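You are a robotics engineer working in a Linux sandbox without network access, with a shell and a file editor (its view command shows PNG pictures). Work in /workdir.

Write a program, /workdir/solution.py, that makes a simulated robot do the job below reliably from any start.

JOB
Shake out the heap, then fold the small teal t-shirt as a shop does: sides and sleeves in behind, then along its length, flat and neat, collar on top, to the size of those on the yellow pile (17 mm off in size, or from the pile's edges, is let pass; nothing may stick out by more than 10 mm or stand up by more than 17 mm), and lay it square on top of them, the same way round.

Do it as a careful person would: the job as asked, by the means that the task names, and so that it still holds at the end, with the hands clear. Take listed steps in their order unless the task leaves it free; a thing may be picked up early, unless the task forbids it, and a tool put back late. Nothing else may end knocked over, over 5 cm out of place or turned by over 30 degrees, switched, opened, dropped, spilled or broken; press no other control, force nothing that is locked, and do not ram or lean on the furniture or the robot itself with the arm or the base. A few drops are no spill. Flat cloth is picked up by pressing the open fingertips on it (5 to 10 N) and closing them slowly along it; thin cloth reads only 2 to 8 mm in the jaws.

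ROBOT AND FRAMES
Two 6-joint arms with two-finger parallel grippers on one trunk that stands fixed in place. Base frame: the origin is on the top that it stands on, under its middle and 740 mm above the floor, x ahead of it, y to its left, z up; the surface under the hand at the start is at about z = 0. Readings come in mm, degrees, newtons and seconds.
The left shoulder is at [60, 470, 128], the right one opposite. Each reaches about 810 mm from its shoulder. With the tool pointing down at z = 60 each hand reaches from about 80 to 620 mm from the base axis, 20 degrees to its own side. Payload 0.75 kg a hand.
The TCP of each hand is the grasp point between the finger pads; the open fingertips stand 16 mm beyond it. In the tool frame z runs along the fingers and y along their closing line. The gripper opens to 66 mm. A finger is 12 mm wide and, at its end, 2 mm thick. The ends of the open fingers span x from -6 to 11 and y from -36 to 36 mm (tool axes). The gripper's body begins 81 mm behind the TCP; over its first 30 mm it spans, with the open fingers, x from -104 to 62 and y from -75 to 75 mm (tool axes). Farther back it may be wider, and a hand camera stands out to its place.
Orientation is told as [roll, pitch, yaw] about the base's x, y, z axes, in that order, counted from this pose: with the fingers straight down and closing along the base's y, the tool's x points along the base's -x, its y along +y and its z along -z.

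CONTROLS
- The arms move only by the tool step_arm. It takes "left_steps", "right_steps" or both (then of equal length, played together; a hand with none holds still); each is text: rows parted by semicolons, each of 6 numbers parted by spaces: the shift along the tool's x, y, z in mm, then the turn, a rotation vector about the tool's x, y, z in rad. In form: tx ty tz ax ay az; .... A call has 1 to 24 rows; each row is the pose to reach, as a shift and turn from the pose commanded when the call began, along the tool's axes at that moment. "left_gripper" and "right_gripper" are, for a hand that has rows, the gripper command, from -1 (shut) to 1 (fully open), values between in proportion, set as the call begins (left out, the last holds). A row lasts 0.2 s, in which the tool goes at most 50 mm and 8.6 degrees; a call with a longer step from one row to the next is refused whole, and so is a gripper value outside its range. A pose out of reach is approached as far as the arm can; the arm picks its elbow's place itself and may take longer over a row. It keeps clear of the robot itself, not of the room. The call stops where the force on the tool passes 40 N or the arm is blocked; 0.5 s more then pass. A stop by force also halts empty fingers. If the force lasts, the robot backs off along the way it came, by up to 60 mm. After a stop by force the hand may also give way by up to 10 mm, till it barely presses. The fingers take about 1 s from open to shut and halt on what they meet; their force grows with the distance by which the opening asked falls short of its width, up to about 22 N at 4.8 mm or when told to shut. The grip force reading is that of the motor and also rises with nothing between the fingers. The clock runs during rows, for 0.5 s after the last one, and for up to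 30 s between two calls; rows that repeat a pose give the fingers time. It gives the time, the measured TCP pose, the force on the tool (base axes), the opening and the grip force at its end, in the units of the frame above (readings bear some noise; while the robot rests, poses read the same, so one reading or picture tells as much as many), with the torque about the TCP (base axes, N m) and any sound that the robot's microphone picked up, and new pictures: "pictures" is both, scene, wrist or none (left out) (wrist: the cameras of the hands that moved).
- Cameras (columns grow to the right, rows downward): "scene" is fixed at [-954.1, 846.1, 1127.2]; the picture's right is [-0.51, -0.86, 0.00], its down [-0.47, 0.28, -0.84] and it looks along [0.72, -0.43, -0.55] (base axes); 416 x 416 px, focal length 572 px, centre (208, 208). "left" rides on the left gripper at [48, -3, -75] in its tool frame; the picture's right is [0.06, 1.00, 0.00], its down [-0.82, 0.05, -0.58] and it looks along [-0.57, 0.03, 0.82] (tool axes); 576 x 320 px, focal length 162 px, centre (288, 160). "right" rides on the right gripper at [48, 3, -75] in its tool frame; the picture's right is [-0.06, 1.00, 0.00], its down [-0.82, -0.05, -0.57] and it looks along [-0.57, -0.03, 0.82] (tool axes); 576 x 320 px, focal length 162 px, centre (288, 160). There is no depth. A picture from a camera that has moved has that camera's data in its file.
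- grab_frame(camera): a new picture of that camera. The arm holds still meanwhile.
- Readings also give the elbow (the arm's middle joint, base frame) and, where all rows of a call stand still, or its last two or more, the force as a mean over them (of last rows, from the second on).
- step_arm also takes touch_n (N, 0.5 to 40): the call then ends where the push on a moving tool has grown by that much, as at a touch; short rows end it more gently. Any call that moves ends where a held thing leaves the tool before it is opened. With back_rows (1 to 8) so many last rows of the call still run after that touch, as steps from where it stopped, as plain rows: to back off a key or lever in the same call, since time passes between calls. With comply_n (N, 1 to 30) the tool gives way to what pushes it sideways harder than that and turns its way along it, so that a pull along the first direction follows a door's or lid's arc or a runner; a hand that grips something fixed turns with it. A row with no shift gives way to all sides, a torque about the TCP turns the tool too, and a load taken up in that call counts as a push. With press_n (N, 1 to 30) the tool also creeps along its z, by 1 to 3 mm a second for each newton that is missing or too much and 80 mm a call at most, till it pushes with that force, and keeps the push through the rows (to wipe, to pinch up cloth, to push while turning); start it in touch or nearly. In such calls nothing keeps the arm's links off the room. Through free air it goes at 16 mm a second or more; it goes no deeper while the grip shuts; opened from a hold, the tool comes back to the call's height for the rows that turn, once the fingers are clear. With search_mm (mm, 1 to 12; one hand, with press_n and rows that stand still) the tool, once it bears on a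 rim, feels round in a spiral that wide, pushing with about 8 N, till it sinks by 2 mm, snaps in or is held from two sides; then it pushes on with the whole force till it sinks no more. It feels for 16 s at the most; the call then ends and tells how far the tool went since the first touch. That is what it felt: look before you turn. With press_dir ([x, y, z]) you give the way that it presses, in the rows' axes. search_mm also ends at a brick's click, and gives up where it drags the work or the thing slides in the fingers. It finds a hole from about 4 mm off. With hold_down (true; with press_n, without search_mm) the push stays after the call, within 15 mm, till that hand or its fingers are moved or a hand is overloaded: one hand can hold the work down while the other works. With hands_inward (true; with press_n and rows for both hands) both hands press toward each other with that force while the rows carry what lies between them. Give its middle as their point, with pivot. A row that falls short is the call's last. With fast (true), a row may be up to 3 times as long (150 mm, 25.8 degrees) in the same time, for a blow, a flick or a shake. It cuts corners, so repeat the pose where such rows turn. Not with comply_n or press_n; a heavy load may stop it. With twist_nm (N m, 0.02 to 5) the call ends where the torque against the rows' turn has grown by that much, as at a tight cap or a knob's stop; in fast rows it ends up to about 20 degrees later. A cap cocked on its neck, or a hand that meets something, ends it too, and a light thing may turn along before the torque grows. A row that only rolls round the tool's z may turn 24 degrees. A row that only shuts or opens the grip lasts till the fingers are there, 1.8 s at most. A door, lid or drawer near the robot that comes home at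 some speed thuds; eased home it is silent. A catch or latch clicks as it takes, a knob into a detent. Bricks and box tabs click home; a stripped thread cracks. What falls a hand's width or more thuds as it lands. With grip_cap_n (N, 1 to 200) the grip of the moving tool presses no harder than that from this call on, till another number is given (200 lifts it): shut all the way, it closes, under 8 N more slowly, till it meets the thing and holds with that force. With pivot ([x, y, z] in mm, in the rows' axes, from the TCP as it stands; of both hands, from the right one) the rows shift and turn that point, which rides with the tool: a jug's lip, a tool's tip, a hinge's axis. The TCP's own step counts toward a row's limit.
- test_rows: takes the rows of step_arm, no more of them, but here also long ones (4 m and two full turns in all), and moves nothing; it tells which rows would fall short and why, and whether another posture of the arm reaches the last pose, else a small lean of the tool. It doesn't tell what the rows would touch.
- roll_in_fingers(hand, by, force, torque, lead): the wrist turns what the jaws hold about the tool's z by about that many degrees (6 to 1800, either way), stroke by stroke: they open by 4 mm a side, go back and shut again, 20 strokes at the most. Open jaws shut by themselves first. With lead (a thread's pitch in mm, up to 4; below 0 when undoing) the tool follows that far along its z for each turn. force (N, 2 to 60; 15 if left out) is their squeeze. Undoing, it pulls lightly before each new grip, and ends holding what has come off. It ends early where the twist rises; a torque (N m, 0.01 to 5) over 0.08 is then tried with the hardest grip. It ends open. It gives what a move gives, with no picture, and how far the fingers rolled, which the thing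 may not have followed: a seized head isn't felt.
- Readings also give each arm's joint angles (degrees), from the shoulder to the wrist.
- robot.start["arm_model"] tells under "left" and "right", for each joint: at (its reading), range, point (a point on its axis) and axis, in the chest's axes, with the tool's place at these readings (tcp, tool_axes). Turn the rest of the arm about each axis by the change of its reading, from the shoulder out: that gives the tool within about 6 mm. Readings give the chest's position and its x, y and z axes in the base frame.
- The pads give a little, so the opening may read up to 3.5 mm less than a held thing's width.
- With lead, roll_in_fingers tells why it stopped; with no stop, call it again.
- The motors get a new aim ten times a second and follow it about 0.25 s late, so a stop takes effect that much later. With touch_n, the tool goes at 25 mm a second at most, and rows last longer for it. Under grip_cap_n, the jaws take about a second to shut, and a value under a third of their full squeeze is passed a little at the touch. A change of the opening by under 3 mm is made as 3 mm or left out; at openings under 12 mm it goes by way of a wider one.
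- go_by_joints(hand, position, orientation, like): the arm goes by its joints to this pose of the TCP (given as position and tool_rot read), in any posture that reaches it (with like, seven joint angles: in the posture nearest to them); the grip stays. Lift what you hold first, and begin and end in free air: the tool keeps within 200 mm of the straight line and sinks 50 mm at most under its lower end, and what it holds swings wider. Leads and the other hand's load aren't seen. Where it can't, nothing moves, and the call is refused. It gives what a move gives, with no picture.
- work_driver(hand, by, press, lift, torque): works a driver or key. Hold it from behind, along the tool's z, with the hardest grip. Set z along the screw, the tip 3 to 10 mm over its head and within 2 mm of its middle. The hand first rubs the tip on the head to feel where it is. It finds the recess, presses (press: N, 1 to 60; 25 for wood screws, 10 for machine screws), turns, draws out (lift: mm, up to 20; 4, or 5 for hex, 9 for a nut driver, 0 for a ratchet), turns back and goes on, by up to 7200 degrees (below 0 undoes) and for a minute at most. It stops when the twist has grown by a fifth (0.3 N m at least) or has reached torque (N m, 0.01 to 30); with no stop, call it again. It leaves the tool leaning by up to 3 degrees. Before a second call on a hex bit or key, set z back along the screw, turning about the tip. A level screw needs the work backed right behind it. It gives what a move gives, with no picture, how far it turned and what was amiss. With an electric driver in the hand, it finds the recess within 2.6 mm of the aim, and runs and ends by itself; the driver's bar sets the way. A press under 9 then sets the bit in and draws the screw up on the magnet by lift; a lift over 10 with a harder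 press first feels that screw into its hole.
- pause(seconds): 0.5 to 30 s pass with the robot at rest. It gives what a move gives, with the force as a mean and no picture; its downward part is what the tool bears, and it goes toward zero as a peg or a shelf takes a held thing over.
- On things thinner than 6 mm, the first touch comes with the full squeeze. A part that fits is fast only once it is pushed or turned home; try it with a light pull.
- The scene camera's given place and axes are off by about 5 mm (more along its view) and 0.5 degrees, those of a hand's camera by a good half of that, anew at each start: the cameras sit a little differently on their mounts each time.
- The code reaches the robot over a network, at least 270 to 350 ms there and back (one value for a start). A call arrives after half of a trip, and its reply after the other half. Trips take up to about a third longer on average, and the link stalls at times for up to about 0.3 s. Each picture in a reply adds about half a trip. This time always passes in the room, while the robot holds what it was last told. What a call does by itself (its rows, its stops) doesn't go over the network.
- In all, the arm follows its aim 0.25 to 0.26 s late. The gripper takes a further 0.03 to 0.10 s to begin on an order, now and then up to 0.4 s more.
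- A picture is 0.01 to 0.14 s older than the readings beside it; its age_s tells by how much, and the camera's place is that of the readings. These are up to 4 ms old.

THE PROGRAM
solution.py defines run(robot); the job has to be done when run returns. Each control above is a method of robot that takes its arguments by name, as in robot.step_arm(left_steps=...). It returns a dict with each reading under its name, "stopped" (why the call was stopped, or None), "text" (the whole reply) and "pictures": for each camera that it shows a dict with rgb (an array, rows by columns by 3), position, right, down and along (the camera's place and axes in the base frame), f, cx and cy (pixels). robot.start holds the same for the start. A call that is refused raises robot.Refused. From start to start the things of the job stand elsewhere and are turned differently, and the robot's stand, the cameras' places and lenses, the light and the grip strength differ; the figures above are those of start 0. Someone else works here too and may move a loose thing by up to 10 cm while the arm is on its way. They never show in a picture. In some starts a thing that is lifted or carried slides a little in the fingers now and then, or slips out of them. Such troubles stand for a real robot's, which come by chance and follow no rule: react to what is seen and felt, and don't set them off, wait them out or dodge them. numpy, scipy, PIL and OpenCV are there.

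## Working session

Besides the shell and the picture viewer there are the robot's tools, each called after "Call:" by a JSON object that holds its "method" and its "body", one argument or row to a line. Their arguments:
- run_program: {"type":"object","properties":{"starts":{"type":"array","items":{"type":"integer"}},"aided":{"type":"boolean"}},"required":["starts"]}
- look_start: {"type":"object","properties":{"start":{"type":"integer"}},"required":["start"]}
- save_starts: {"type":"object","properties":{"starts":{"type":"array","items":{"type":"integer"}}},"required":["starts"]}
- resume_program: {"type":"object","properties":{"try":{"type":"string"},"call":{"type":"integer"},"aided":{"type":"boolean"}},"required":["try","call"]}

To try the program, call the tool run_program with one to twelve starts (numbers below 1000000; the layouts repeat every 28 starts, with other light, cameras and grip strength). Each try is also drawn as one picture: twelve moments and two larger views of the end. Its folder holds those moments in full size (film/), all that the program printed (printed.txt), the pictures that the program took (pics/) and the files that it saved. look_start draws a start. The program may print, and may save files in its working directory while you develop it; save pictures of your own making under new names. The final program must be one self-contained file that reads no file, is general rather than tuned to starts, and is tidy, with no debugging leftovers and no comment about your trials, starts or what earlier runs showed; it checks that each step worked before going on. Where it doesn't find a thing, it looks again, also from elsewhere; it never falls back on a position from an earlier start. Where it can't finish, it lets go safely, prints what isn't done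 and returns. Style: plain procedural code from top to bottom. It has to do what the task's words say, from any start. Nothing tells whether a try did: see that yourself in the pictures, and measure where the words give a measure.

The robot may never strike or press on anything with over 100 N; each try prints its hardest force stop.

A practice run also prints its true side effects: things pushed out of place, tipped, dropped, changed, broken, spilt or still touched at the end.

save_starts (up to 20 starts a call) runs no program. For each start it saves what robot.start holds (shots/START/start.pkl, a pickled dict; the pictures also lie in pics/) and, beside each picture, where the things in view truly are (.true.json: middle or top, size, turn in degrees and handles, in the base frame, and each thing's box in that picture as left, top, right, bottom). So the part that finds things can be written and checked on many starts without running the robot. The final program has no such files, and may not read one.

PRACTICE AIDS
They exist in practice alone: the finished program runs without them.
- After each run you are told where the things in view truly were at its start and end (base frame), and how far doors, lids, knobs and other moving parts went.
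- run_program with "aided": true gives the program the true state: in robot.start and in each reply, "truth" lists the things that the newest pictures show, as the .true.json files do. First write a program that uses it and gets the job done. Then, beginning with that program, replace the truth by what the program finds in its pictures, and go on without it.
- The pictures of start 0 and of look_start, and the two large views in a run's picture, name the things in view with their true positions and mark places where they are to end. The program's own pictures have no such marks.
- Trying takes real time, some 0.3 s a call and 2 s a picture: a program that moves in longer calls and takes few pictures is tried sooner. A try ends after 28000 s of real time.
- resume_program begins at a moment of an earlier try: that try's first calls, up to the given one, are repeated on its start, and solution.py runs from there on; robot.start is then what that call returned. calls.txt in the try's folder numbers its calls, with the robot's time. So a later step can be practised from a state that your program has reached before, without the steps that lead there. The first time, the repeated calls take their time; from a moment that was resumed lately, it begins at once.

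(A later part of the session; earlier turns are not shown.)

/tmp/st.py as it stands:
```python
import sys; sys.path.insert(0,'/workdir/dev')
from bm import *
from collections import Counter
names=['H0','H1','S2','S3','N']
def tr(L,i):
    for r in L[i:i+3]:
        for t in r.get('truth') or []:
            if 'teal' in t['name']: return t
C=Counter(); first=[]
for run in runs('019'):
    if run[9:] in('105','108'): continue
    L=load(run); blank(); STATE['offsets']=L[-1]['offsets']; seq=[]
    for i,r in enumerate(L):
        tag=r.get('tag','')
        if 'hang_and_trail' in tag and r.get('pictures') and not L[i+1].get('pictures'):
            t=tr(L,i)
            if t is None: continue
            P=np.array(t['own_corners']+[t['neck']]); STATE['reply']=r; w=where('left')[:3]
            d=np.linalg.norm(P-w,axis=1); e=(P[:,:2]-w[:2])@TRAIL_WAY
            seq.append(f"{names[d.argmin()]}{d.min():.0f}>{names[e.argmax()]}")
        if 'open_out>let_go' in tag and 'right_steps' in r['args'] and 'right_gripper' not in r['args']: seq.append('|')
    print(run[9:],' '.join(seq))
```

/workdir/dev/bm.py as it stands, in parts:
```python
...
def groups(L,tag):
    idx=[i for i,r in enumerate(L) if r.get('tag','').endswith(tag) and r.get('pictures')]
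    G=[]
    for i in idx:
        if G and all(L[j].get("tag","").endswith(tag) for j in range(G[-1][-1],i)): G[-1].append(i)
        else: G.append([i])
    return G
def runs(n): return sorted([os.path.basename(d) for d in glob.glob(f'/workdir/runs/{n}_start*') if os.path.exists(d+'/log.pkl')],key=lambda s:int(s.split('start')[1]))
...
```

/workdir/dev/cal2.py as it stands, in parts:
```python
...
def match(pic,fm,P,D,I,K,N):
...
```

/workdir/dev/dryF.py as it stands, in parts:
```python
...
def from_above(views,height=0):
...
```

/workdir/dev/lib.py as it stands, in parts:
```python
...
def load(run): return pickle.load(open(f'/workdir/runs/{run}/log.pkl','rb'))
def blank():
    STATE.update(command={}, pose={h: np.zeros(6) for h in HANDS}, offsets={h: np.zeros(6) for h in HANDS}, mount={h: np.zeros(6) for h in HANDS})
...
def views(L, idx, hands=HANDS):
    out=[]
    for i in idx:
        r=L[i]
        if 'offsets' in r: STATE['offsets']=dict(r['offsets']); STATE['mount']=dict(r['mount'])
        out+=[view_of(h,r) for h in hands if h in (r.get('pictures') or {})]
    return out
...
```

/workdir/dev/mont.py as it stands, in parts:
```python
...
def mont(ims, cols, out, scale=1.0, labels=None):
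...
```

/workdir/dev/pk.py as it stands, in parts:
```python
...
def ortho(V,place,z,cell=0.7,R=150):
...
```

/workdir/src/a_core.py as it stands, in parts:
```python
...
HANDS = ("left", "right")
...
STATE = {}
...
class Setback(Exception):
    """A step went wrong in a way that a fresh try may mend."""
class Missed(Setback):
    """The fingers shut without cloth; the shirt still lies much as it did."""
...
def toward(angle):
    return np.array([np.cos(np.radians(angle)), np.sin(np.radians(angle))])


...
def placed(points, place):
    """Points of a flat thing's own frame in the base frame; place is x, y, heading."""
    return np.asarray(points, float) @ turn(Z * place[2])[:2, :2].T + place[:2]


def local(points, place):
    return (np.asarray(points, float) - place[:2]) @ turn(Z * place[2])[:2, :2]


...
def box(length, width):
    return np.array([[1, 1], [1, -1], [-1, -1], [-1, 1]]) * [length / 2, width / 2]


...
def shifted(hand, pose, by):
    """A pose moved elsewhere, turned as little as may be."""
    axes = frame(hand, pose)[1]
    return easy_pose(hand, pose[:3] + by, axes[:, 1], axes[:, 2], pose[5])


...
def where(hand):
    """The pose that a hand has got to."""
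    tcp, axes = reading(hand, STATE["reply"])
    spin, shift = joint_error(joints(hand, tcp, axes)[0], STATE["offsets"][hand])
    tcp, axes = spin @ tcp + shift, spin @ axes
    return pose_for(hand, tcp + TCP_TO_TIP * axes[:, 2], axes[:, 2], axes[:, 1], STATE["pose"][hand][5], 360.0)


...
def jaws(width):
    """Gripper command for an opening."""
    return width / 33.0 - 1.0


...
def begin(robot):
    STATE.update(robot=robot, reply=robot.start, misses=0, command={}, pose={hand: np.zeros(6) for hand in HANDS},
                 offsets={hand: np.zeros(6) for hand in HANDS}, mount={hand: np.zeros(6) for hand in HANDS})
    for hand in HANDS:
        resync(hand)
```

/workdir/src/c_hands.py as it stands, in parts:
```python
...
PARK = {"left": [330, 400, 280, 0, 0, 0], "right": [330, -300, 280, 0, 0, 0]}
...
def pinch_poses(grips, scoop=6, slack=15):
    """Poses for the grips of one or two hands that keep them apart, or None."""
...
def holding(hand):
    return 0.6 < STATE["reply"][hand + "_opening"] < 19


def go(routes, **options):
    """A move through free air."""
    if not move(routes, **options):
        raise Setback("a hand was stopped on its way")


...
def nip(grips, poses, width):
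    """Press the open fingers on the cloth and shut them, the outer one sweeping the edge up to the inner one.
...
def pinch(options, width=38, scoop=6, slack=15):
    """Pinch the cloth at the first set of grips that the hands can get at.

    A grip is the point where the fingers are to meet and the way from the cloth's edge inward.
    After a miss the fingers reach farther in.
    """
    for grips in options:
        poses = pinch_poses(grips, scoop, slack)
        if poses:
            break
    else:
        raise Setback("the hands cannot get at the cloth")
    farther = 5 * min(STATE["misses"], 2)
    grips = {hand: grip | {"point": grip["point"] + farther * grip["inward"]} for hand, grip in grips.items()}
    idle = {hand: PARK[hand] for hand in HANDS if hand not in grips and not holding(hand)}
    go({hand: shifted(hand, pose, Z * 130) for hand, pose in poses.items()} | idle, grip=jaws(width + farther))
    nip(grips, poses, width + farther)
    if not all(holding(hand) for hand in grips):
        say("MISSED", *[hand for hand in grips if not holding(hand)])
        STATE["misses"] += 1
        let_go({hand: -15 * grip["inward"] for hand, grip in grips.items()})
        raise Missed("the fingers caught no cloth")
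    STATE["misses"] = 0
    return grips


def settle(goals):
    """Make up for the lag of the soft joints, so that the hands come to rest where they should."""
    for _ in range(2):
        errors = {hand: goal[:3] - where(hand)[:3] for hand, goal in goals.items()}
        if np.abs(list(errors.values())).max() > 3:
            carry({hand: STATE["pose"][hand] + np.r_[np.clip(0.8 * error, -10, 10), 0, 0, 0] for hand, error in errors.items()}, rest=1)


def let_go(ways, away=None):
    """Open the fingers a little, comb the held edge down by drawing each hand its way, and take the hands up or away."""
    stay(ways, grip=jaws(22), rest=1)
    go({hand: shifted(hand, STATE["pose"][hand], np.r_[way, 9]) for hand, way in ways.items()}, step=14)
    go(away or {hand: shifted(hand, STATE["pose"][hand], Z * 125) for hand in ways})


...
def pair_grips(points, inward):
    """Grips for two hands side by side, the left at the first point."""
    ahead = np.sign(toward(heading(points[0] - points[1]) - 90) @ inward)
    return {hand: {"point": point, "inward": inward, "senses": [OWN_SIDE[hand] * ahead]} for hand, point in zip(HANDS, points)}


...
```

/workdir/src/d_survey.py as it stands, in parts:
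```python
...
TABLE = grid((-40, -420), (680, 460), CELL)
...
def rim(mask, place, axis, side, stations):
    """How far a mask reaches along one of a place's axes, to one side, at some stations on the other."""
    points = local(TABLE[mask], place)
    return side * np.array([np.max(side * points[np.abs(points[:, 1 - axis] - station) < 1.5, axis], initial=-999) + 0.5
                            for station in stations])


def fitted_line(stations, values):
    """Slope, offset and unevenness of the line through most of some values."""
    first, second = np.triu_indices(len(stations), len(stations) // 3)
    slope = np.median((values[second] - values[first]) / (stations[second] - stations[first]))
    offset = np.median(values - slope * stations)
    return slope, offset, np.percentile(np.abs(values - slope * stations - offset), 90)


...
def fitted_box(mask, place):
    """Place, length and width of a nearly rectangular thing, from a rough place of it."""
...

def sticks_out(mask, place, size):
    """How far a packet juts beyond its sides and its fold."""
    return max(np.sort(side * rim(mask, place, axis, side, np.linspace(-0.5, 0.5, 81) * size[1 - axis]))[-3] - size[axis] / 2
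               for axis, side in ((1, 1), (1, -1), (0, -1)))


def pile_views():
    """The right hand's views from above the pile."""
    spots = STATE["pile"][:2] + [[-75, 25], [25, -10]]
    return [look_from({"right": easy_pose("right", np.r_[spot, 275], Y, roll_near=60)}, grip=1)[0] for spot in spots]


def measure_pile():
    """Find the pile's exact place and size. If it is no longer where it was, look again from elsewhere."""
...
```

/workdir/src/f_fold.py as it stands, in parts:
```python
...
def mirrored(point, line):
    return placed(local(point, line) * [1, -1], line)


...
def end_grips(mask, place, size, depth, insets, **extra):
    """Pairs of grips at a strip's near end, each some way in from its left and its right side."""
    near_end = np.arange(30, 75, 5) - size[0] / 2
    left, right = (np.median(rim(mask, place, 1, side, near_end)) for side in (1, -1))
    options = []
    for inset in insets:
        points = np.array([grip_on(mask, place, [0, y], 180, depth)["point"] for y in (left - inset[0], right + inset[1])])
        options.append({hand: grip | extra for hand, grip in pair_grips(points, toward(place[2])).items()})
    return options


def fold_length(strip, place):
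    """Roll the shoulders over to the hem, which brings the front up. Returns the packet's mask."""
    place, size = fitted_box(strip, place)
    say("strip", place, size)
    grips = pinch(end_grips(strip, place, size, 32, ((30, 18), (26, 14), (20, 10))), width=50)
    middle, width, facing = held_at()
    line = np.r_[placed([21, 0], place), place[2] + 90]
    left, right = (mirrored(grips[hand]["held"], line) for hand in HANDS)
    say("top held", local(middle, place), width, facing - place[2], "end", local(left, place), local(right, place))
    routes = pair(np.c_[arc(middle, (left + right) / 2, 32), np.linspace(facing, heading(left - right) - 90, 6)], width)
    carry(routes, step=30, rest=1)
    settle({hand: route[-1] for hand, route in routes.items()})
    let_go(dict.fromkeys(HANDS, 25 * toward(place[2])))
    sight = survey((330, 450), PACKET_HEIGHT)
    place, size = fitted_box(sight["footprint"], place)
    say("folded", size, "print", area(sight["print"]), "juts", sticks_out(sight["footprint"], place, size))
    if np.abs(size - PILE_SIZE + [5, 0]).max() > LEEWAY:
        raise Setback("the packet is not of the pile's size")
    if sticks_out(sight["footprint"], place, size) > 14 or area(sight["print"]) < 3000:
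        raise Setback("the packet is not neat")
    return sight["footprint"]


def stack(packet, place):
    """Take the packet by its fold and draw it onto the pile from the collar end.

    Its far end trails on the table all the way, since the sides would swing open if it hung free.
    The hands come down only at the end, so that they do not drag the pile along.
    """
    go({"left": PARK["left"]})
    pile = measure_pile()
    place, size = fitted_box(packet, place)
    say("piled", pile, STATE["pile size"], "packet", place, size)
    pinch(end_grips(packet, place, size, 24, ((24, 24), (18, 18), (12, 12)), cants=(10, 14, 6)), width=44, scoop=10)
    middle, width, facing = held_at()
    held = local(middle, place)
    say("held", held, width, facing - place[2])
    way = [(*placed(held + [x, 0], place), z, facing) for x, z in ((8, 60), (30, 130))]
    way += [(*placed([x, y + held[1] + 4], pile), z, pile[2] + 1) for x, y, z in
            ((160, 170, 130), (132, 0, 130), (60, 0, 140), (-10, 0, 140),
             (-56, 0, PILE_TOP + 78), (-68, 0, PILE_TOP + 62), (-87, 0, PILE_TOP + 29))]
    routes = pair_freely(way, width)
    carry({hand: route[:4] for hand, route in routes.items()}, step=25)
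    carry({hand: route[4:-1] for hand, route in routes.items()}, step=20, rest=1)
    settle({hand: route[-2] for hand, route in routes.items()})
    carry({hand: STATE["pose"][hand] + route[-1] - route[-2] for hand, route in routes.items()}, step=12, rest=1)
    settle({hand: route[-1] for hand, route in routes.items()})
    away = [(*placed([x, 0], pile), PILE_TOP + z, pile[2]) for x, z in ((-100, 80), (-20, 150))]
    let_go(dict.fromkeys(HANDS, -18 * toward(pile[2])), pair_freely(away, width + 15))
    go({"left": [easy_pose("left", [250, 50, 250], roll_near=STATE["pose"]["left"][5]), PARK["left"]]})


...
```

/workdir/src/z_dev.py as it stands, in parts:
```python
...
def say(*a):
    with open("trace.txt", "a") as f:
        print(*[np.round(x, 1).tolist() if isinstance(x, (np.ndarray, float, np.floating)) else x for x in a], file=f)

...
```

```bash
cd /workdir/dev; cat > y8.py <<'E'
from pk import *
import re
def bulge(mask, place, size):
    out=[]
    for axis,side in ((1,1),(1,-1),(0,-1),(0,1)):
        st=np.linspace(-0.5,0.5,81)*size[1-axis]
        r=side*rim(mask,place,axis,side,st)
        sl,off,_=fitted_line(st[8:-8],r[8:-8])
        out.append(np.sort(r-sl*st-off)[-3])
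    return np.round(out)
ims=[];lab=[]
for run in runs('037'):
    L=load(run); blank(); T=open(f'../runs/{run}/trace.txt').read().split('\n')
    P=[[np.array(eval(x)) for x in re.findall(r'\[[^\]]*\]',l)] for l in T if l.startswith('piled')]
    G=groups(L,'check_pile>pile_views'); M=groups(L,'measure_pile>pile_views')
    for k,g in enumerate(G):
        m=[x for x in M if x[-1]<g[0]]; pile,psize=P[len(m)-1][:2]
        STATE['offsets']=L[g[0]]['offsets']
        V=views(L,g[:2]); s=from_above(V,69)['footprint']
        y=from_above(views(L,m[-1][-2:]),42)['pile']
        laid,size=fitted_box(s,pile)
        e=np.percentile(local(TABLE[s],pile),[0.3,99.7],axis=0); ey=np.percentile(local(TABLE[y],pile),[0.3,99.7],axis=0)
        print(run[9:],'off',local(laid[:2],pile).round(),round(laid[2]-pile[2],1),size.round(),'psize',psize,'ext-yel',(e-ey).T.round().tolist(),'bulge',bulge(s,laid,size),'juts',round(sticks_out(s,laid,size)))
        im,to=ortho(V,pile,66,cell=1.0); B=box(229,189)+[7,0]; cv2.polylines(im,[np.array([to(p) for p in B])],True,(255,0,255),1)
        ims.append(im); lab.append(run[9:])
mont(ims,5,'/workdir/v/a.png',1.0,lab)
E
time python y8.py
```

```text
160 off [ 1. -9.] -5.8 [221. 197.] psize [213.5 170.6] ext-yel [[-2.0, 9.0], [-26.0, 1.0]] bulge [ 0.  6.  2. 11.] juts 3
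160 off [ 5. -5.] -5.4 [228. 191.] psize [212.8 170.6] ext-yel [[-0.0, 13.0], [-19.0, 9.0]] bulge [2. 3. 2. 6.] juts 3
161 off [-10.   4.] 1.3 [209. 190.] psize [218.3 173.9] ext-yel [[-5.0, -11.0], [-3.0, 12.0]] bulge [ 2.  2.  1. 13.] juts 1
161 off [-8. -5.] -2.3 [212. 181.] psize [218.3 174.1] ext-yel [[-5.0, -10.0], [-13.0, 0.0]] bulge [3. 2. 3. 9.] juts 3
162 off [ 0. -6.] 0.3 [216. 191.] psize [217.3 174.4] ext-yel [[-0.0, 1.0], [-16.0, 2.0]] bulge [ 4.  2.  1. 10.] juts 5
163 off [1. 4.] -0.6 [210. 187.] psize [218.8 175.2] ext-yel [[5.0, 2.0], [-4.0, 9.0]] bulge [ 3.  2.  1. 10.] juts 3
164 off [-3. -5.] -2.0 [221. 184.] psize [215.5 173.5] ext-yel [[-5.0, 1.0], [-11.0, 0.0]] bulge [ 4.  3.  3. 10.] juts 2
165 off [ 1. -4.] -3.0 [216. 191.] psize [215.6 174.7] ext-yel [[-1.0, 1.0], [-10.0, 12.0]] bulge [4. 2. 2. 9.] juts 7
166 off [-9. -3.] -3.4 [206. 185.] psize [215.2 174.6] ext-yel [[-6.0, -11.0], [-15.0, 2.0]] bulge [3. 2. 1. 9.] juts 6
167 off [-7.  4.] 0.3 [209. 184.] psize [214.  172.8] ext-yel [[-7.0, -6.0], [-2.0, 9.0]] bulge [2. 2. 2. 9.] juts 4
168 off [4. 2.] 2.6 [222. 202.] psize [215.3 173.1] ext-yel [[-1.0, 8.0], [-10.0, 18.0]] bulge [ 2.  2.  1. 11.] juts 3
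169 off [-9.  6.] 5.7 [219. 188.] psize [215.3 174.5] ext-yel [[-12.0, -3.0], [-1.0, 18.0]] bulge [7. 8. 1. 9.] juts 4
169 off [6. 7.] 5.4 [231. 190.] psize [214.2 174.8] ext-yel [[-5.0, 19.0], [-3.0, 15.0]] bulge [4. 4. 5. 5.] juts 3
170 off [-2.  2.] 0.7 [220. 181.] psize [219.3 175.3] ext-yel [[-4.0, -1.0], [-1.0, 4.0]] bulge [2. 2. 2. 6.] juts 3
171 off [ 6. -9.] -1.2 [218. 198.] psize [216.1 174.1] ext-yel [[5.0, 7.0], [-26.0, 2.0]] bulge [ 2. 18.  1.  9.] juts 9
real	0m4.615s
user	0m4.339s
sys	0m0.660s
```

View /workdir/v/a.png

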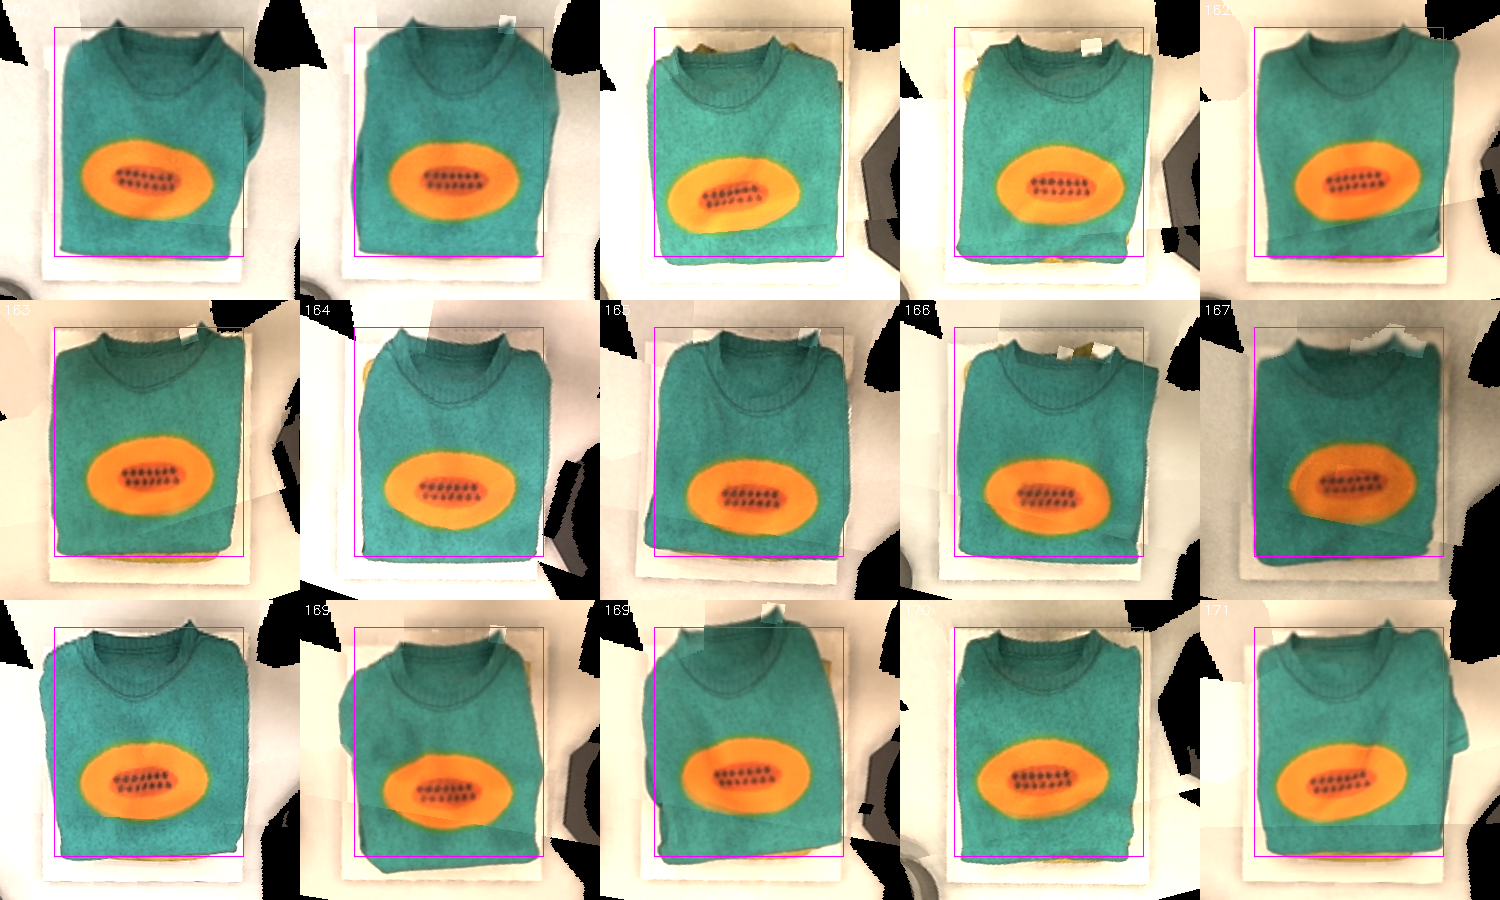

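```bash
cd /workdir/dev; cat > y9.py <<'E'
from pk import *
import re
for run in runs('037'):
    L=load(run); blank(); T=open(f'../runs/{run}/trace.txt').read().split('\n')
    G=[]
    for i,r in enumerate(L):
        if r.get('tag','').endswith('fold_length>pinch>nip'):
            if G and G[-1][-1]==i-1: G[-1].append(i)
            else: G.append([i])
    for g in G:
        s=''
        for h in HANDS:
            STATE['offsets']=L[g[0]]['offsets']; P=[]
            for i in g: STATE['reply']=L[i]; P.append(where(h))
            P=np.array(P)
            s+=f" | {h[0]} op {L[g[-1]][h+'_opening']:4.1f} z {P[1:,2].round().astype(int).tolist()} xy {P[-2,:2].round().astype(int).tolist()} swept {np.linalg.norm(P[-1,:2]-P[-2,:2]):.0f} lean {P[-1,3:].round().astype(int).tolist()} F {L[g[-2]][h+'_contact_force'][2]:.0f},{L[g[-1]][h+'_contact_force'][2]:.0f}"
        print(run[9:],s)
E
python y9.py; grep -c MISSED ../runs/037_start*/trace.txt | tr '\n' ' '; sed -n 1,60p ../src/z_dev.py | head -50; cat drysome.sh; sed -n 1,200p dryF.py | head -120
```

```text
160  | l op  1.9 z [10, 8, 8, 8, 8, 9] xy [208, 233] swept 26 lean [22, -18, 49] F 1,6 | r op  3.0 z [7, 5, 5, 6, 6, 6] xy [150, 102] swept 39 lean [17, -10, 11] F 7,9
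160  | l op  1.9 z [10, 8, 8, 8, 8] xy [144, 237] swept 29 lean [25, -13, 39] F 1,7 | r op  3.0 z [9, 5, 5, 5, 5] xy [113, 111] swept 20 lean [19, -7, 3] F 9,9
160  | l op  0.0 z [12, 8, 9, 8] xy [205, 251] swept 28 lean [21, -18, 50] F -3,11 | r op  4.1 z [9, 5, 5, 6] xy [152, 125] swept 16 lean [18, -10, 13] F 11,8
160  | l op  0.0 z [10, 8, 9, 8] xy [212, 248] swept 30 lean [21, -18, 50] F -3,10 | r op  3.7 z [10, 5, 5, 6] xy [161, 121] swept 19 lean [18, -10, 12] F 10,8
160  | l op  2.2 z [10, 8, 9, 8, 8] xy [213, 245] swept 31 lean [21, -18, 50] F 20,8 | r op  5.9 z [7, 6, 6, 6, 6] xy [178, 111] swept 32 lean [18, -9, 10] F 10,9
161  | l op  2.0 z [11, 8, 8, 8, 8, 8] xy [204, 193] swept 28 lean [23, -17, 46] F 6,10 | r op  3.1 z [10, 9, 9, 9, 9, 9] xy [159, 70] swept 34 lean [18, -8, 4] F 7,9
161  | l op  2.0 z [10, 8, 9, 8, 8, 9] xy [203, 180] swept 26 lean [25, -14, 40] F 1,10 | r op  3.5 z [11, 11, 11, 11, 10, 10] xy [157, 61] swept 43 lean [26, -10, 7] F 7,7
162  | l op  0.0 z [10, 7, 7, 7, 6] xy [186, 193] swept 30 lean [18, -7, 40] F 15,9 | r op  3.3 z [12, 9, 9, 9, 9] xy [153, 64] swept 25 lean [27, -9, 5] F 7,9
162  | l op  4.1 z [9, 7, 7, 7, 7, 6] xy [193, 187] swept 31 lean [18, -6, 38] F 12,11 | r op  4.4 z [10, 9, 9, 9, 10, 10] xy [186, 49] swept 25 lean [27, -8, 2] F 9,7
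163  | l op  2.3 z [12, 8, 8, 8, 8, 8] xy [201, 202] swept 29 lean [23, -16, 44] F 5,10 | r op  4.3 z [10, 6, 6, 6, 6, 6] xy [146, 75] swept 36 lean [17, -10, 10] F 7,8
163  | l op  2.0 z [10, 8, 8, 9, 9] xy [201, 208] swept 27 lean [23, -15, 44] F 1,8 | r op  4.3 z [9, 6, 6, 6, 7] xy [142, 84] swept 22 lean [17, -10, 11] F 10,8
164  | l op  2.8 z [12, 8, 9, 8, 8, 8] xy [185, 219] swept 25 lean [23, -16, 45] F 5,10 | r op  3.1 z [12, 10, 10, 10, 10, 10] xy [141, 111] swept 33 lean [26, -13, 13] F 5,10
165  | l op  2.3 z [11, 7, 7, 6, 6, 7] xy [184, 191] swept 26 lean [25, -14, 37] F 2,8 | r op  2.5 z [11, 9, 9, 9, 9, 9] xy [130, 68] swept 42 lean [19, -7, 4] F 9,9
166  | l op  0.0 z [10, 8, 8, 8, 8, 7] xy [200, 193] swept 28 lean [24, -15, 44] F 4,7 | r op  3.7 z [10, 9, 10, 9, 9, 10] xy [158, 68] swept 39 lean [19, -9, 9] F 7,10
166  | l op  1.9 z [10, 9, 9, 9, 8, 7] xy [206, 188] swept 29 lean [24, -14, 42] F 6,10 | r op  4.1 z [11, 10, 10, 10, 9, 9] xy [178, 56] swept 42 lean [19, -8, 5] F 6,8
167  | l op  2.1 z [10, 8, 8, 7, 7, 7] xy [200, 213] swept 27 lean [23, -16, 46] F 6,8 | r op  3.0 z [9, 9, 9, 9, 9, 9] xy [139, 93] swept 36 lean [18, -8, 5] F 5,9
168  | l op  2.3 z [12, 7, 8, 7, 7, 7] xy [209, 196] swept 25 lean [23, -16, 45] F 1,9 | r op  4.2 z [9, 8, 8, 8, 8, 8] xy [153, 70] swept 39 lean [17, -10, 9] F 6,8
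169  | l op  2.2 z [12, 7, 8, 7, 7, 7] xy [212, 194] swept 23 lean [22, -17, 47] F 5,5 | r op  2.0 z [7, 7, 7, 7, 6, 6] xy [136, 84] swept 35 lean [17, -11, 13] F 6,9
169  | l op  3.8 z [11, 7, 7, 7, 7] xy [205, 211] swept 28 lean [22, -18, 49] F 14,7 | r op  2.3 z [10, 7, 7, 6, 6] xy [135, 100] swept 27 lean [16, -11, 15] F 6,9
170  | l op  4.2 z [9, 9, 8, 8, 8, 8] xy [204, 178] swept 28 lean [18, -7, 41] F 7,10 | r op  2.9 z [12, 12, 12, 12, 12, 12] xy [152, 54] swept 36 lean [27, -6, -1] F 9,8
171  | l op  0.0 z [10, 9, 10, 9, 9, 8] xy [195, 182] swept 28 lean [24, -14, 41] F -1,11 | r op  3.6 z [9, 9, 9, 8, 8, 9] xy [147, 58] swept 35 lean [17, -9, 9] F 6,8
171  | l op  3.1 z [10, 10, 9, 9, 9, 7] xy [205, 173] swept 30 lean [24, -13, 40] F 7,9 | r op  5.0 z [8, 9, 9, 9, 8, 8] xy [162, 44] swept 43 lean [18, -9, 6] F 8,8
../runs/037_start160/trace.txt:3 ../runs/037_start161/trace.txt:3 ../runs/037_start162/trace.txt:1 ../runs/037_start163/trace.txt:0 ../runs/037_start164/trace.txt:0 ../runs/037_start165/trace.txt:1 ../runs/037_start166/trace.txt:2 ../runs/037_start167/trace.txt:0 ../runs/037_start168/trace.txt:0 ../runs/037_start169/trace.txt:0 ../runs/037_start170/trace.txt:1 ../runs/037_start171/trace.txt:1 
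# ================================================================ DEV ONLY
import pickle, time, os, traceback
LOG = []
T0 = time.time()

def say(*a):
    with open("trace.txt", "a") as f:
        print(*[np.round(x, 1).tolist() if isinstance(x, (np.ndarray, float, np.floating)) else x for x in a], file=f)

def teal_truth(r=None):
    for e in ([r] if r else LOG[::-1]):
        for t in e.get("truth") or []:
            if "teal" in t["name"]:
                return t

class Spy:
    def __init__(self, robot):
        self.robot, self.start, self.Refused = robot, robot.start, robot.Refused
        LOG.append(dict(robot.start))
    def __getattr__(self, name):
        def call(**kw):
            r = getattr(self.robot, name)(**kw)
            import inspect
            tag = ">".join(f.function for f in inspect.stack()[1:8][::-1] if f.function not in ("move", "stay", "run", "<module>", "main", "go", "carry", "_run_code", "look_from"))
            LOG.append(dict(r, call=name, args=kw, tag=tag, offsets=dict(STATE["offsets"]), mount=dict(STATE["mount"])))
            txt = []
            if "left_position" in r:
                old, STATE["reply"] = STATE["reply"], r
                for h in HANDS:
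                    if h + "_steps" in kw:
                        txt.append(f"{h[0]}:{np.round(where(h)).astype(int).tolist()} F{np.round(r[h+'_contact_force']).astype(int).tolist()} o{r[h+'_opening']} g{r[h+'_gripper_force']:.0f}")
                STATE["reply"] = old
            if "pile" in STATE and "left_position" in r:
                old, STATE["reply"] = STATE["reply"], r
                B = [balls(h, where(h)) for h in HANDS]
                STATE["reply"] = old
                if min(gap(*B), room_gap(B[0]), room_gap(B[1])) < 10: txt.append(f"!!gaps {gap(*B):.0f} {room_gap(B[0]):.0f} {room_gap(B[1]):.0f}")
            say(f"[{len(LOG)-1}] {tag} t={r.get('t', 0):.1f} real={time.time()-T0:.0f}", *txt, "STOP " + r["stopped"] if r.get("stopped") else "",
                *[f"{k}: {r[k]}" for k in r if "out of reach" in k or "sound" in k])
            t = teal_truth(r) if r.get("pictures") else None
            if t:
                say("      T", [[int(v) for v in c] for c in t["own_corners"]], "neck", t["neck"], "top", t["top_z"], "open", t["lies_open"])
            if (r.get("t", 0) > STATE.get("cap", 9999) or time.time() - T0 > STATE.get("realcap", 99999)) and r.get("pictures"):
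                raise KeyError("cap")
            return r
        return call

def peek():
    stay(HANDS, pictures="both")
cd /workdir; rm -rf /tmp/dry; mkdir -p /tmp/dry
echo $@ | tr ' ' '\n' | OMP_NUM_THREADS=1 xargs -P 2 -I{} sh -c 'LAY={} python dev/fake.py 015_start1 0 > "/tmp/dry/o_{}.txt" 2>&1'
for k in $@; do f=/tmp/dry/o_$k.txt; echo "$k $(grep -m1 READY "$f") $(grep -h '!!gaps' "$f" | sed 's/ t=.*!!gaps/ /; s/^\[[0-9]*\] //; s/.*>\([a-z_]*>[a-z_]*\)/\1/' | tr '\n' ';' | cut -c1-200) $(grep -h '^   !!' "$f" | cut -c7-90 | head -3 | tr '\n' ';') $(grep -h 'Error\|UNFIN\|SETBACK' "$f" | head -1)"; done
import os
LAY=np.load('/workdir/dev/layouts.npy')[int(os.environ.get("LAY","0"))]
PILE=LAY[:3].copy()
OFF=np.array(eval(os.environ.get("OFF","[0,0,0]")),float)
def learn_the_room():
    STATE["cap"] = 9999
    STATE["pile"] = PILE.copy(); STATE["basket"]=LAY[3:].copy()
    go({"left": easy_pose("left", [330, 230, 320], Y), "right": PARK["right"]})
CNT={}
def from_above(views,height=0):
    import inspect
    names=[f.function for f in inspect.stack()]
    AX=folding_place()+OFF; SH=np.vstack([HALF_SHIRT,HALF_SHIRT[::-1]*[1,-1]])
    if "check_pile" in names or "clear_pile" in names:
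        if height>50: CNT["l"]=CNT.get("l",0)+1
        k=CNT["l"]
        P=placed(box(217,186)+([30,0] if os.environ.get("REDO") and k<3 else 0),PILE)
        if os.environ.get("REDO") and k==3: P=box(100,100)+[330,100]
    elif "measure_pile" in names: P=placed(box(212,176),PILE)
    elif "fold_length" in names: P=placed(box(220,180)+[345,0],AX)
    elif "tuck_hem" in names: P=placed(np.clip(SH,[0,-90],[999,90]),AX)
    elif "fold_left_hem" in names: P=placed(np.array([[0,-90],[437,-90],[437,80],[229,140],[235,180],[152,233],[106,202],[59,131],[10,52]],float),AX)
    elif "fold_left_sleeve" in names: P=placed(np.clip(SH,[0,-90],[999,105 if os.environ.get("TUCK") else 88]),AX)
    elif "fold_right" in names: P=placed(np.clip(SH,[0,-90],[999,999]),AX)
    elif "hang_and_trail" in names: P=placed(box(330,80),np.array([320,100,-46]))
    else:
        CNT["s"]=k=CNT.get("s",0)+1
        if not os.environ.get("FULL"): k+=4
        O=OPEN_PLACE
        P=[0,box(190,130)+[170,160],
           placed([[20,220],[15,-215],[-100,-165],[-220,-175],[-290,-195],[-280,-20],[-160,170]],O),
           placed([[20,225],[20,-225],[-30,-225],[-40,-158],[-320,-158],[-320,158],[-40,158],[-30,225]],O),
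           placed(np.maximum(SH,[60,-999]),AX), placed(SH,AX+[30,-22,12]), placed(SH,AX)][min(k,6)]
    m=drawn(P, TABLE)>0
    return {"shirt":m,"footprint":m,"pile":m,"print":m&("fold_length" in names)}
```

```bash
cd /workdir/dev; grep -A14 "def fold_length" /tmp/src_ctx11/f_fold.py | tail -11; cat > y10.py <<'E'
from pk import *
import re
ims=[];lab=[]
for run in ['037_start169','037_start160','037_start171']:
    L=load(run); blank(); T=open(f'../runs/{run}/trace.txt').read().split('\n')
    n=0
    for l in T:
        m=re.match(r'\[(\d+)\]',l)
        if m: n=int(m.group(1)); continue
        if l.startswith('strip'):
            place=np.array(eval(re.findall(r'\[[^\]]*\]',l)[0]))
            idx=[i for i in range(n-2,n+1) if L[i].get('pictures') and L[i]['tag'].endswith('survey')]
            V=views(L,idx)
            ims.append(np.hstack([ortho([v for v in V if v['hand']==h],place,8,cell=1.4,R=240)[0][:,80:260] for h in HANDS])); lab.append(run[9:])
mont(ims,4,'/workdir/v/a.png',1.05,lab)
E
python y10.py
```

```text
    grips = pinch(end_grips(strip, place, size, 32, (20, 15, 10)), width=50)
    middle, width, facing = held_at()
    line = np.r_[placed([18, 0], place), place[2] + 90]
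    end = mirrored(np.mean([grip["held"] for grip in grips.values()], axis=0), line)
    say("top held", local(middle, place), width, facing - place[2], "end", local(end, place))
    routes = pair(np.c_[arc(middle, end, 32), np.linspace(facing, 2 * place[2] - facing, 6)], width)
    carry(routes, step=30, rest=1)
    settle({hand: route[-1] for hand, route in routes.items()})
    peek()
    let_go(dict.fromkeys(HANDS, 25 * toward(place[2])))
    sight = survey((330, 450), PACKET_HEIGHT)
```

View /workdir/v/a.png

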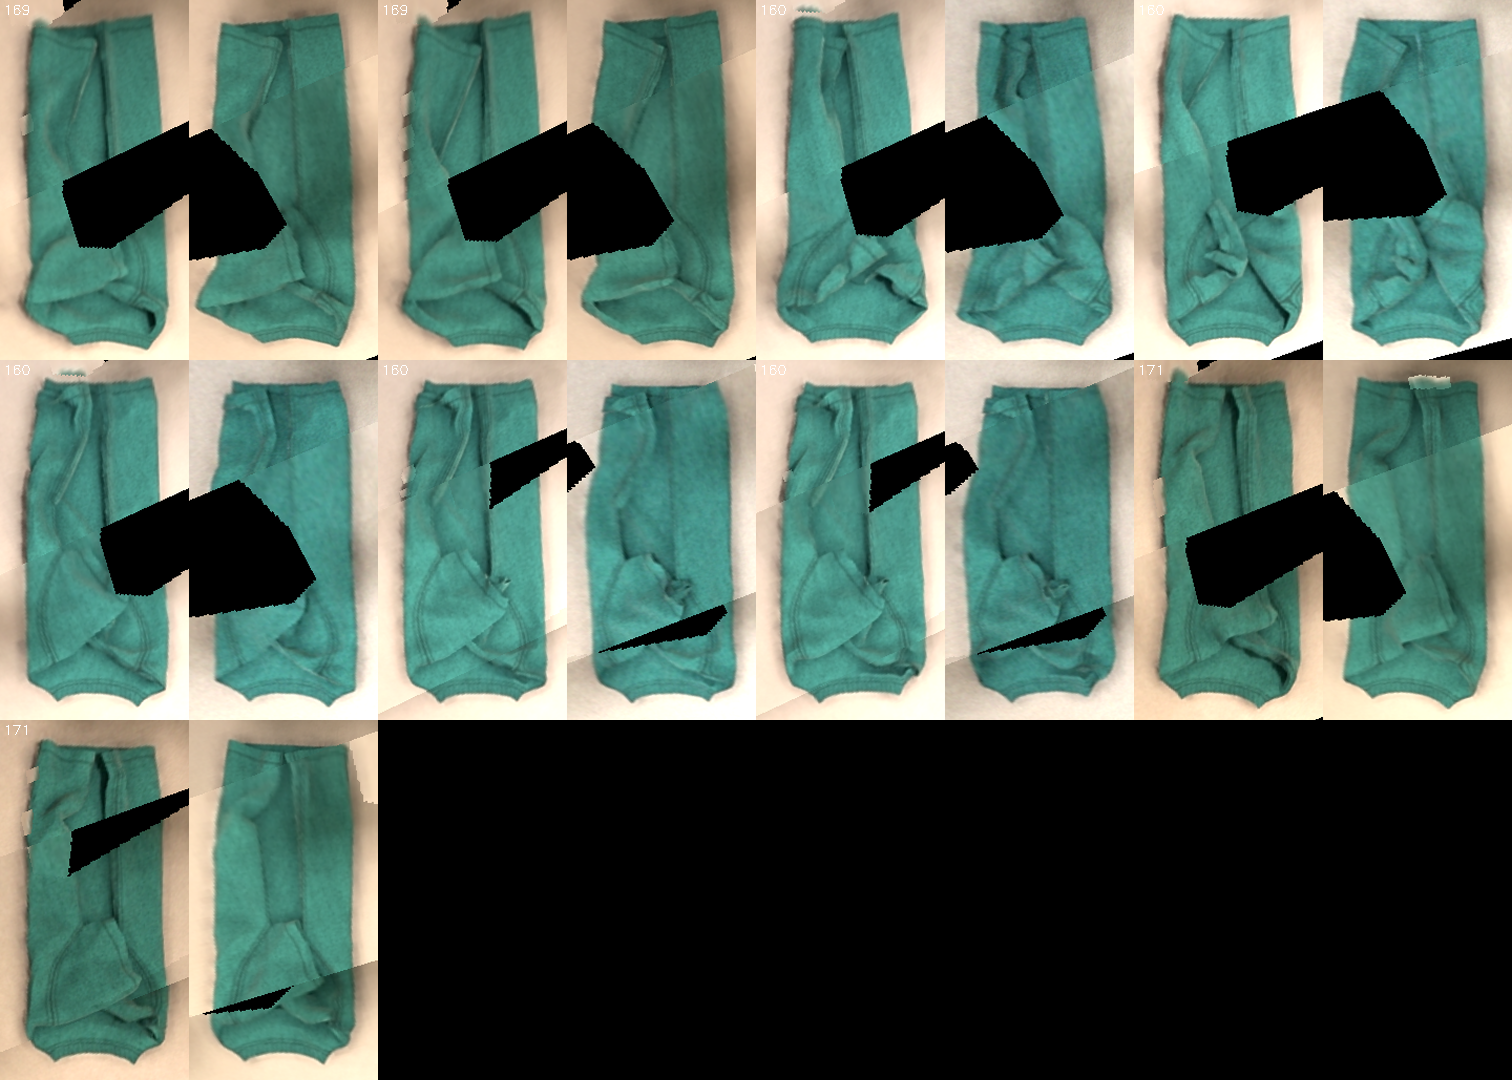

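```bash
cd /workdir; cp -r src /tmp/src_ctx12; python - <<'E'
import re
def sub(f,a,b):
    s=open(f).read(); assert s.count(a)==1,(f,a); open(f,'w').write(s.replace(a,b))
f='src/c_hands.py'
s=open(f).read()
a=s[s.index("    After a miss the fingers reach farther in.\n"):s.index("def settle(goals)")]
sub(f,a,'''    After a miss the fingers reach farther in. If only one of two hands misses, the other keeps its hold meanwhile.
    """
    for grips in options:
        poses = pinch_poses(grips, scoop, slack)
        if poses:
            break
    else:
        raise Setback("the hands cannot get at the cloth")
    idle = {hand: PARK[hand] for hand in HANDS if hand not in grips and not holding(hand)}
    go({hand: shifted(hand, pose, Z * 130) for hand, pose in poses.items()} | idle, grip=jaws(width))
    empty, taken = grips, {}
    for _ in range(3):
        farther = 5 * min(STATE["misses"], 2)
        taken |= {hand: grip | {"point": grip["point"] + farther * grip["inward"]} for hand, grip in empty.items()}
        nip({hand: taken[hand] for hand in empty}, poses, width + farther)
        empty = {hand: grip for hand, grip in grips.items() if not holding(hand)}
        if not empty:
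            STATE["misses"] = 0
            return taken
        say("MISSED", *empty)
        STATE["misses"] += 1
        if len(empty) == len(grips):
            break
        let_go({hand: -12 * grip["inward"] for hand, grip in empty.items()},
               {hand: shifted(hand, STATE["pose"][hand], np.r_[-12 * grip["inward"], 28]) for hand, grip in empty.items()})
    let_go({hand: -15 * grip["inward"] for hand, grip in grips.items()})
    raise Missed("the fingers caught no cloth")


''')
f='src/d_survey.py'
s=open(f).read()
a=s[s.index("def sticks_out"):s.index("def pile_views")]
sub(f,a,'''def sticks_out(mask, place, size):
    """How far a packet juts beyond the straight run of its sides and its fold."""
    juts = []
    for axis, side in ((1, 1), (1, -1), (0, -1)):
        stations = np.linspace(-0.5, 0.5, 81) * size[1 - axis]
        reach = side * rim(mask, place, axis, side, stations)
        slope, offset, _ = fitted_line(stations[8:-8], reach[8:-8])
        juts.append(np.sort(reach - slope * stations - offset)[-3])
    return max(juts)


''')
f='src/f_fold.py'
sub(f,'''    """Pairs of grips at a strip's near end, each some way in from its left and its right side."""
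    near_end = np.arange(30, 75, 5) - size[0] / 2
''','''    """Pairs of grips at a strip's near end, each some way in from its left and its right side.

    Where the end is slanted, most of that is taken to be slack, which comes out when the cloth is lifted.
    """
    near_end, inward = np.arange(30, 75, 5) - size[0] / 2, toward(place[2])
''')
sub(f,'''        options.append({hand: grip | extra for hand, grip in pair_grips(points, toward(place[2])).items()})
''','''        options.append({hand: grip | extra | {"drift": 0.7 * np.max((grip["point"] - points) @ inward) * inward}
                        for hand, grip in pair_grips(points, inward).items()})
''')
sub(f,'mirrored(grips[hand]["held"], line) for hand','mirrored(grips[hand]["held"] - grips[hand]["drift"], line) for hand')
sub(f,'np.r_[placed([21, 0], place), place[2] + 90]','np.r_[placed([20.5, 0], place), place[2] + 90]')
sub(f,'''    pile = measure_pile()
''','''    pile = measure_pile()
    pile = np.r_[placed(STATE["aim"][:2], pile), pile[2] + STATE["aim"][2]]
''')
sub(f,'placed([x, y + held[1] + 4], pile), z, pile[2] + 1)','placed([x, y + held[1]], pile), z, pile[2])')
sub('src/a_core.py','misses=0, command={}, pose={hand: np.zeros(6) for hand in HANDS},\n','misses=0, command={}, pose={hand: np.zeros(6) for hand in HANDS},\n')
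E
cd dev; cat > y11.py <<'E'
from pk import *
import re
for run in runs('035')+runs('037'):
    L=load(run); blank(); T=open(f'../runs/{run}/trace.txt').read().split('\n')
    n=0; last={}
    for l in T:
        m=re.match(r'\[(\d+)\]',l)
        if m: n=int(m.group(1)); continue
        A=[np.array(eval(x)) for x in re.findall(r'\[[^\]]*\]',l)] if l.split(' ')[0] in('strip','piled') else None
        if l.startswith('strip'):
            place=A[0]
            idx=[i for i in range(n-2,n+1) if L[i].get('pictures') and L[i]['tag'].endswith('survey')]
            s=from_above(views(L,idx))['shirt']; pl,sz=fitted_box(s,place)
            o=end_grips(s,pl,sz,32,((30,18),))[0]; dr=[round(float(o[h]['drift']@toward(pl[2]))) for h in HANDS]
        if l.startswith('folded'):
            s=from_above(views(L,[n-1,n]),19)['footprint']; pl,sz=fitted_box(s,place)
            print('\n',run[9:],'drift',dr,'table',sz.round(),round(sticks_out(s,pl,sz)),end=' ')
        if l.startswith('piled'):
            pile,ps=A[:2]; y=from_above(views(L,[n-1,n]),42)['pile']
            ey=np.percentile(local(TABLE[y],pile),[0.3,99.7],axis=0)-[-ps/2,ps/2]
        if l.startswith('laid'):
            s=from_above(views(L,[n-1,n]),69)['footprint']; laid,sz=fitted_box(s,pile)
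            e=np.percentile(local(TABLE[s],pile),[0.3,99.7],axis=0)-[-ps/2,ps/2]
            print('| pile',(sz-ps-[5,14]).round(),'ang',round(laid[2]-pile[2],1),'jut',round(sticks_out(s,laid,sz)),'e',e.T.round().ravel(),'ey',ey.T.round().ravel(),end='')
E
cd ..; ./mk.sh; cd dev; python y11.py
```

```text
1589 solution.py

 148 drift [4, 0] table [223. 191.] 4 | pile [ 3. 13.] ang -0.2 jut 6 e [  3.  11. -18.   7.] ey [ 1. -0.  1. -1.]
 150 drift [5, 0] table [217. 192.] 3 | pile [-8.  4.] ang 0.8 jut 3 e [ -3.  -6. -16.   3.] ey [ 1.  1.  1. -0.]
 151 drift [0, 8] table [219. 188.] 12 
 152 drift [0, 3] table [219. 191.] 3 | pile [-17.  11.] ang 3.6 jut 1 e [-1.  1. -7. 16.] ey [ 1. -0.  1. -0.]
 153 drift [0, 12] table [216. 186.] 3 | pile [-11.  -2.] ang 1.7 jut 2 e [-3. -8. -7.  5.] ey [ 1. -1.  1. -0.]
 154 drift [1, 0] table [215. 188.] 7 | pile [-1.  2.] ang 3.9 jut 4 e [-8. -3. -1. 15.] ey [ 1. -1.  1. -0.]
 156 drift [0, 0] table [224. 181.] 6 | pile [  2. -12.] ang 2.6 jut 3 e [-0.  5. -1.  2.] ey [ 1. -0.  1. -0.]
 157 drift [0, 1] table [212. 192.] 3 
 158 drift [0, 8] table [217. 197.] 6 | pile [-11.   8.] ang 1.5 jut 3 e [ -2.  -7. -16.   7.] ey [ 1. -1.  1. -0.]
 159 drift [5, 0] table [214. 195.] 4 | pile [-28.   5.] ang 4.2 jut 3 e [ 6. -8. -6. 12.] ey [ 1. -0.  1. -0.]
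 160 drift [0, 3] table [222. 198.] 7 | pile [ 3. 12.] ang -5.8 jut 6 e [ -1.   8. -26.   0.] ey [ 1. -0.  1. -0.]
 160 drift [0, 9] table [222. 196.] 4 | pile [10.  7.] ang -5.4 jut 3 e [  0.  12. -18.   9.] ey [ 1. -1.  1. -0.]
 161 drift [0, 5] table [216. 186.] 3 | pile [-14.   2.] ang 1.3 jut 2 e [ -4. -12.  -2.  12.] ey [ 1. -1.  1. -0.]
 161 drift [0, 2] table [217. 183.] 5 | pile [-11.  -7.] ang -2.3 jut 3 e [ -3. -10. -12.   0.] ey [ 1. -1.  1. -0.]
 162 drift [0, 12] table [217. 184.] 5 | pile [-6.  2.] ang 0.3 jut 4 e [  1.   1. -15.   2.] ey [ 1.  0.  1. -0.]
 163 drift [3, 0] table [228. 208.] 3 
 163 drift [4, 0] table [210. 184.] 6 | pile [-14.  -2.] ang -0.6 jut 3 e [ 6.  2. -3.  9.] ey [ 1. -0.  1. -1.]
 164 drift [0, 6] table [214. 188.] 6 | pile [ 0. -3.] ang -2.0 jut 4 e [ -4.   0. -10.  -0.] ey [ 1. -0.  1. -0.]
 165 drift [3, 0] table [218. 190.] 4 | pile [-5.  3.] ang -3.0 jut 4 e [ -0.   1. -10.  12.] ey [ 1. -0.  0. -1.]
 166 drift [0, 14] table [211. 188.] 8 | pile [-14.  -3.] ang -3.4 jut 3 e [ -5. -11. -15.   2.] ey [ 1. -0.  1. -1.]
 167 drift [5, 0] table [213. 187.] 6 | pile [-10.  -3.] ang 0.3 jut 2 e [-6. -7. -1.  8.] ey [ 1. -1.  1. -0.]
 168 drift [2, 0] table [222. 199.] 2 | pile [ 2. 15.] ang 2.6 jut 2 e [  0.   8. -10.  18.] ey [ 1. -0.  1. -0.]
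 169 drift [15, 0] table [211. 191.] 6 | pile [-1. -1.] ang 5.7 jut 8 e [-11.  -3.  -0.  18.] ey [ 1. -0.  1. -0.]
 169 drift [11, 0] table [211. 204.] 7 | pile [11.  1.] ang 5.4 jut 5 e [-4. 19. -2. 14.] ey [ 1. -0.  1. -0.]
 170 drift [0, 1] table [221. 178.] 8 | pile [-4. -9.] ang 0.7 jut 2 e [-3. -2. -1.  3.] ey [ 1. -1.  1. -0.]
 171 drift [0, 7] table [216. 187.] 5 | pile [-3. 10.] ang -1.2 jut 18 e [  6.   7. -25.   2.] ey [ 1. -0.  1. -0.]
```

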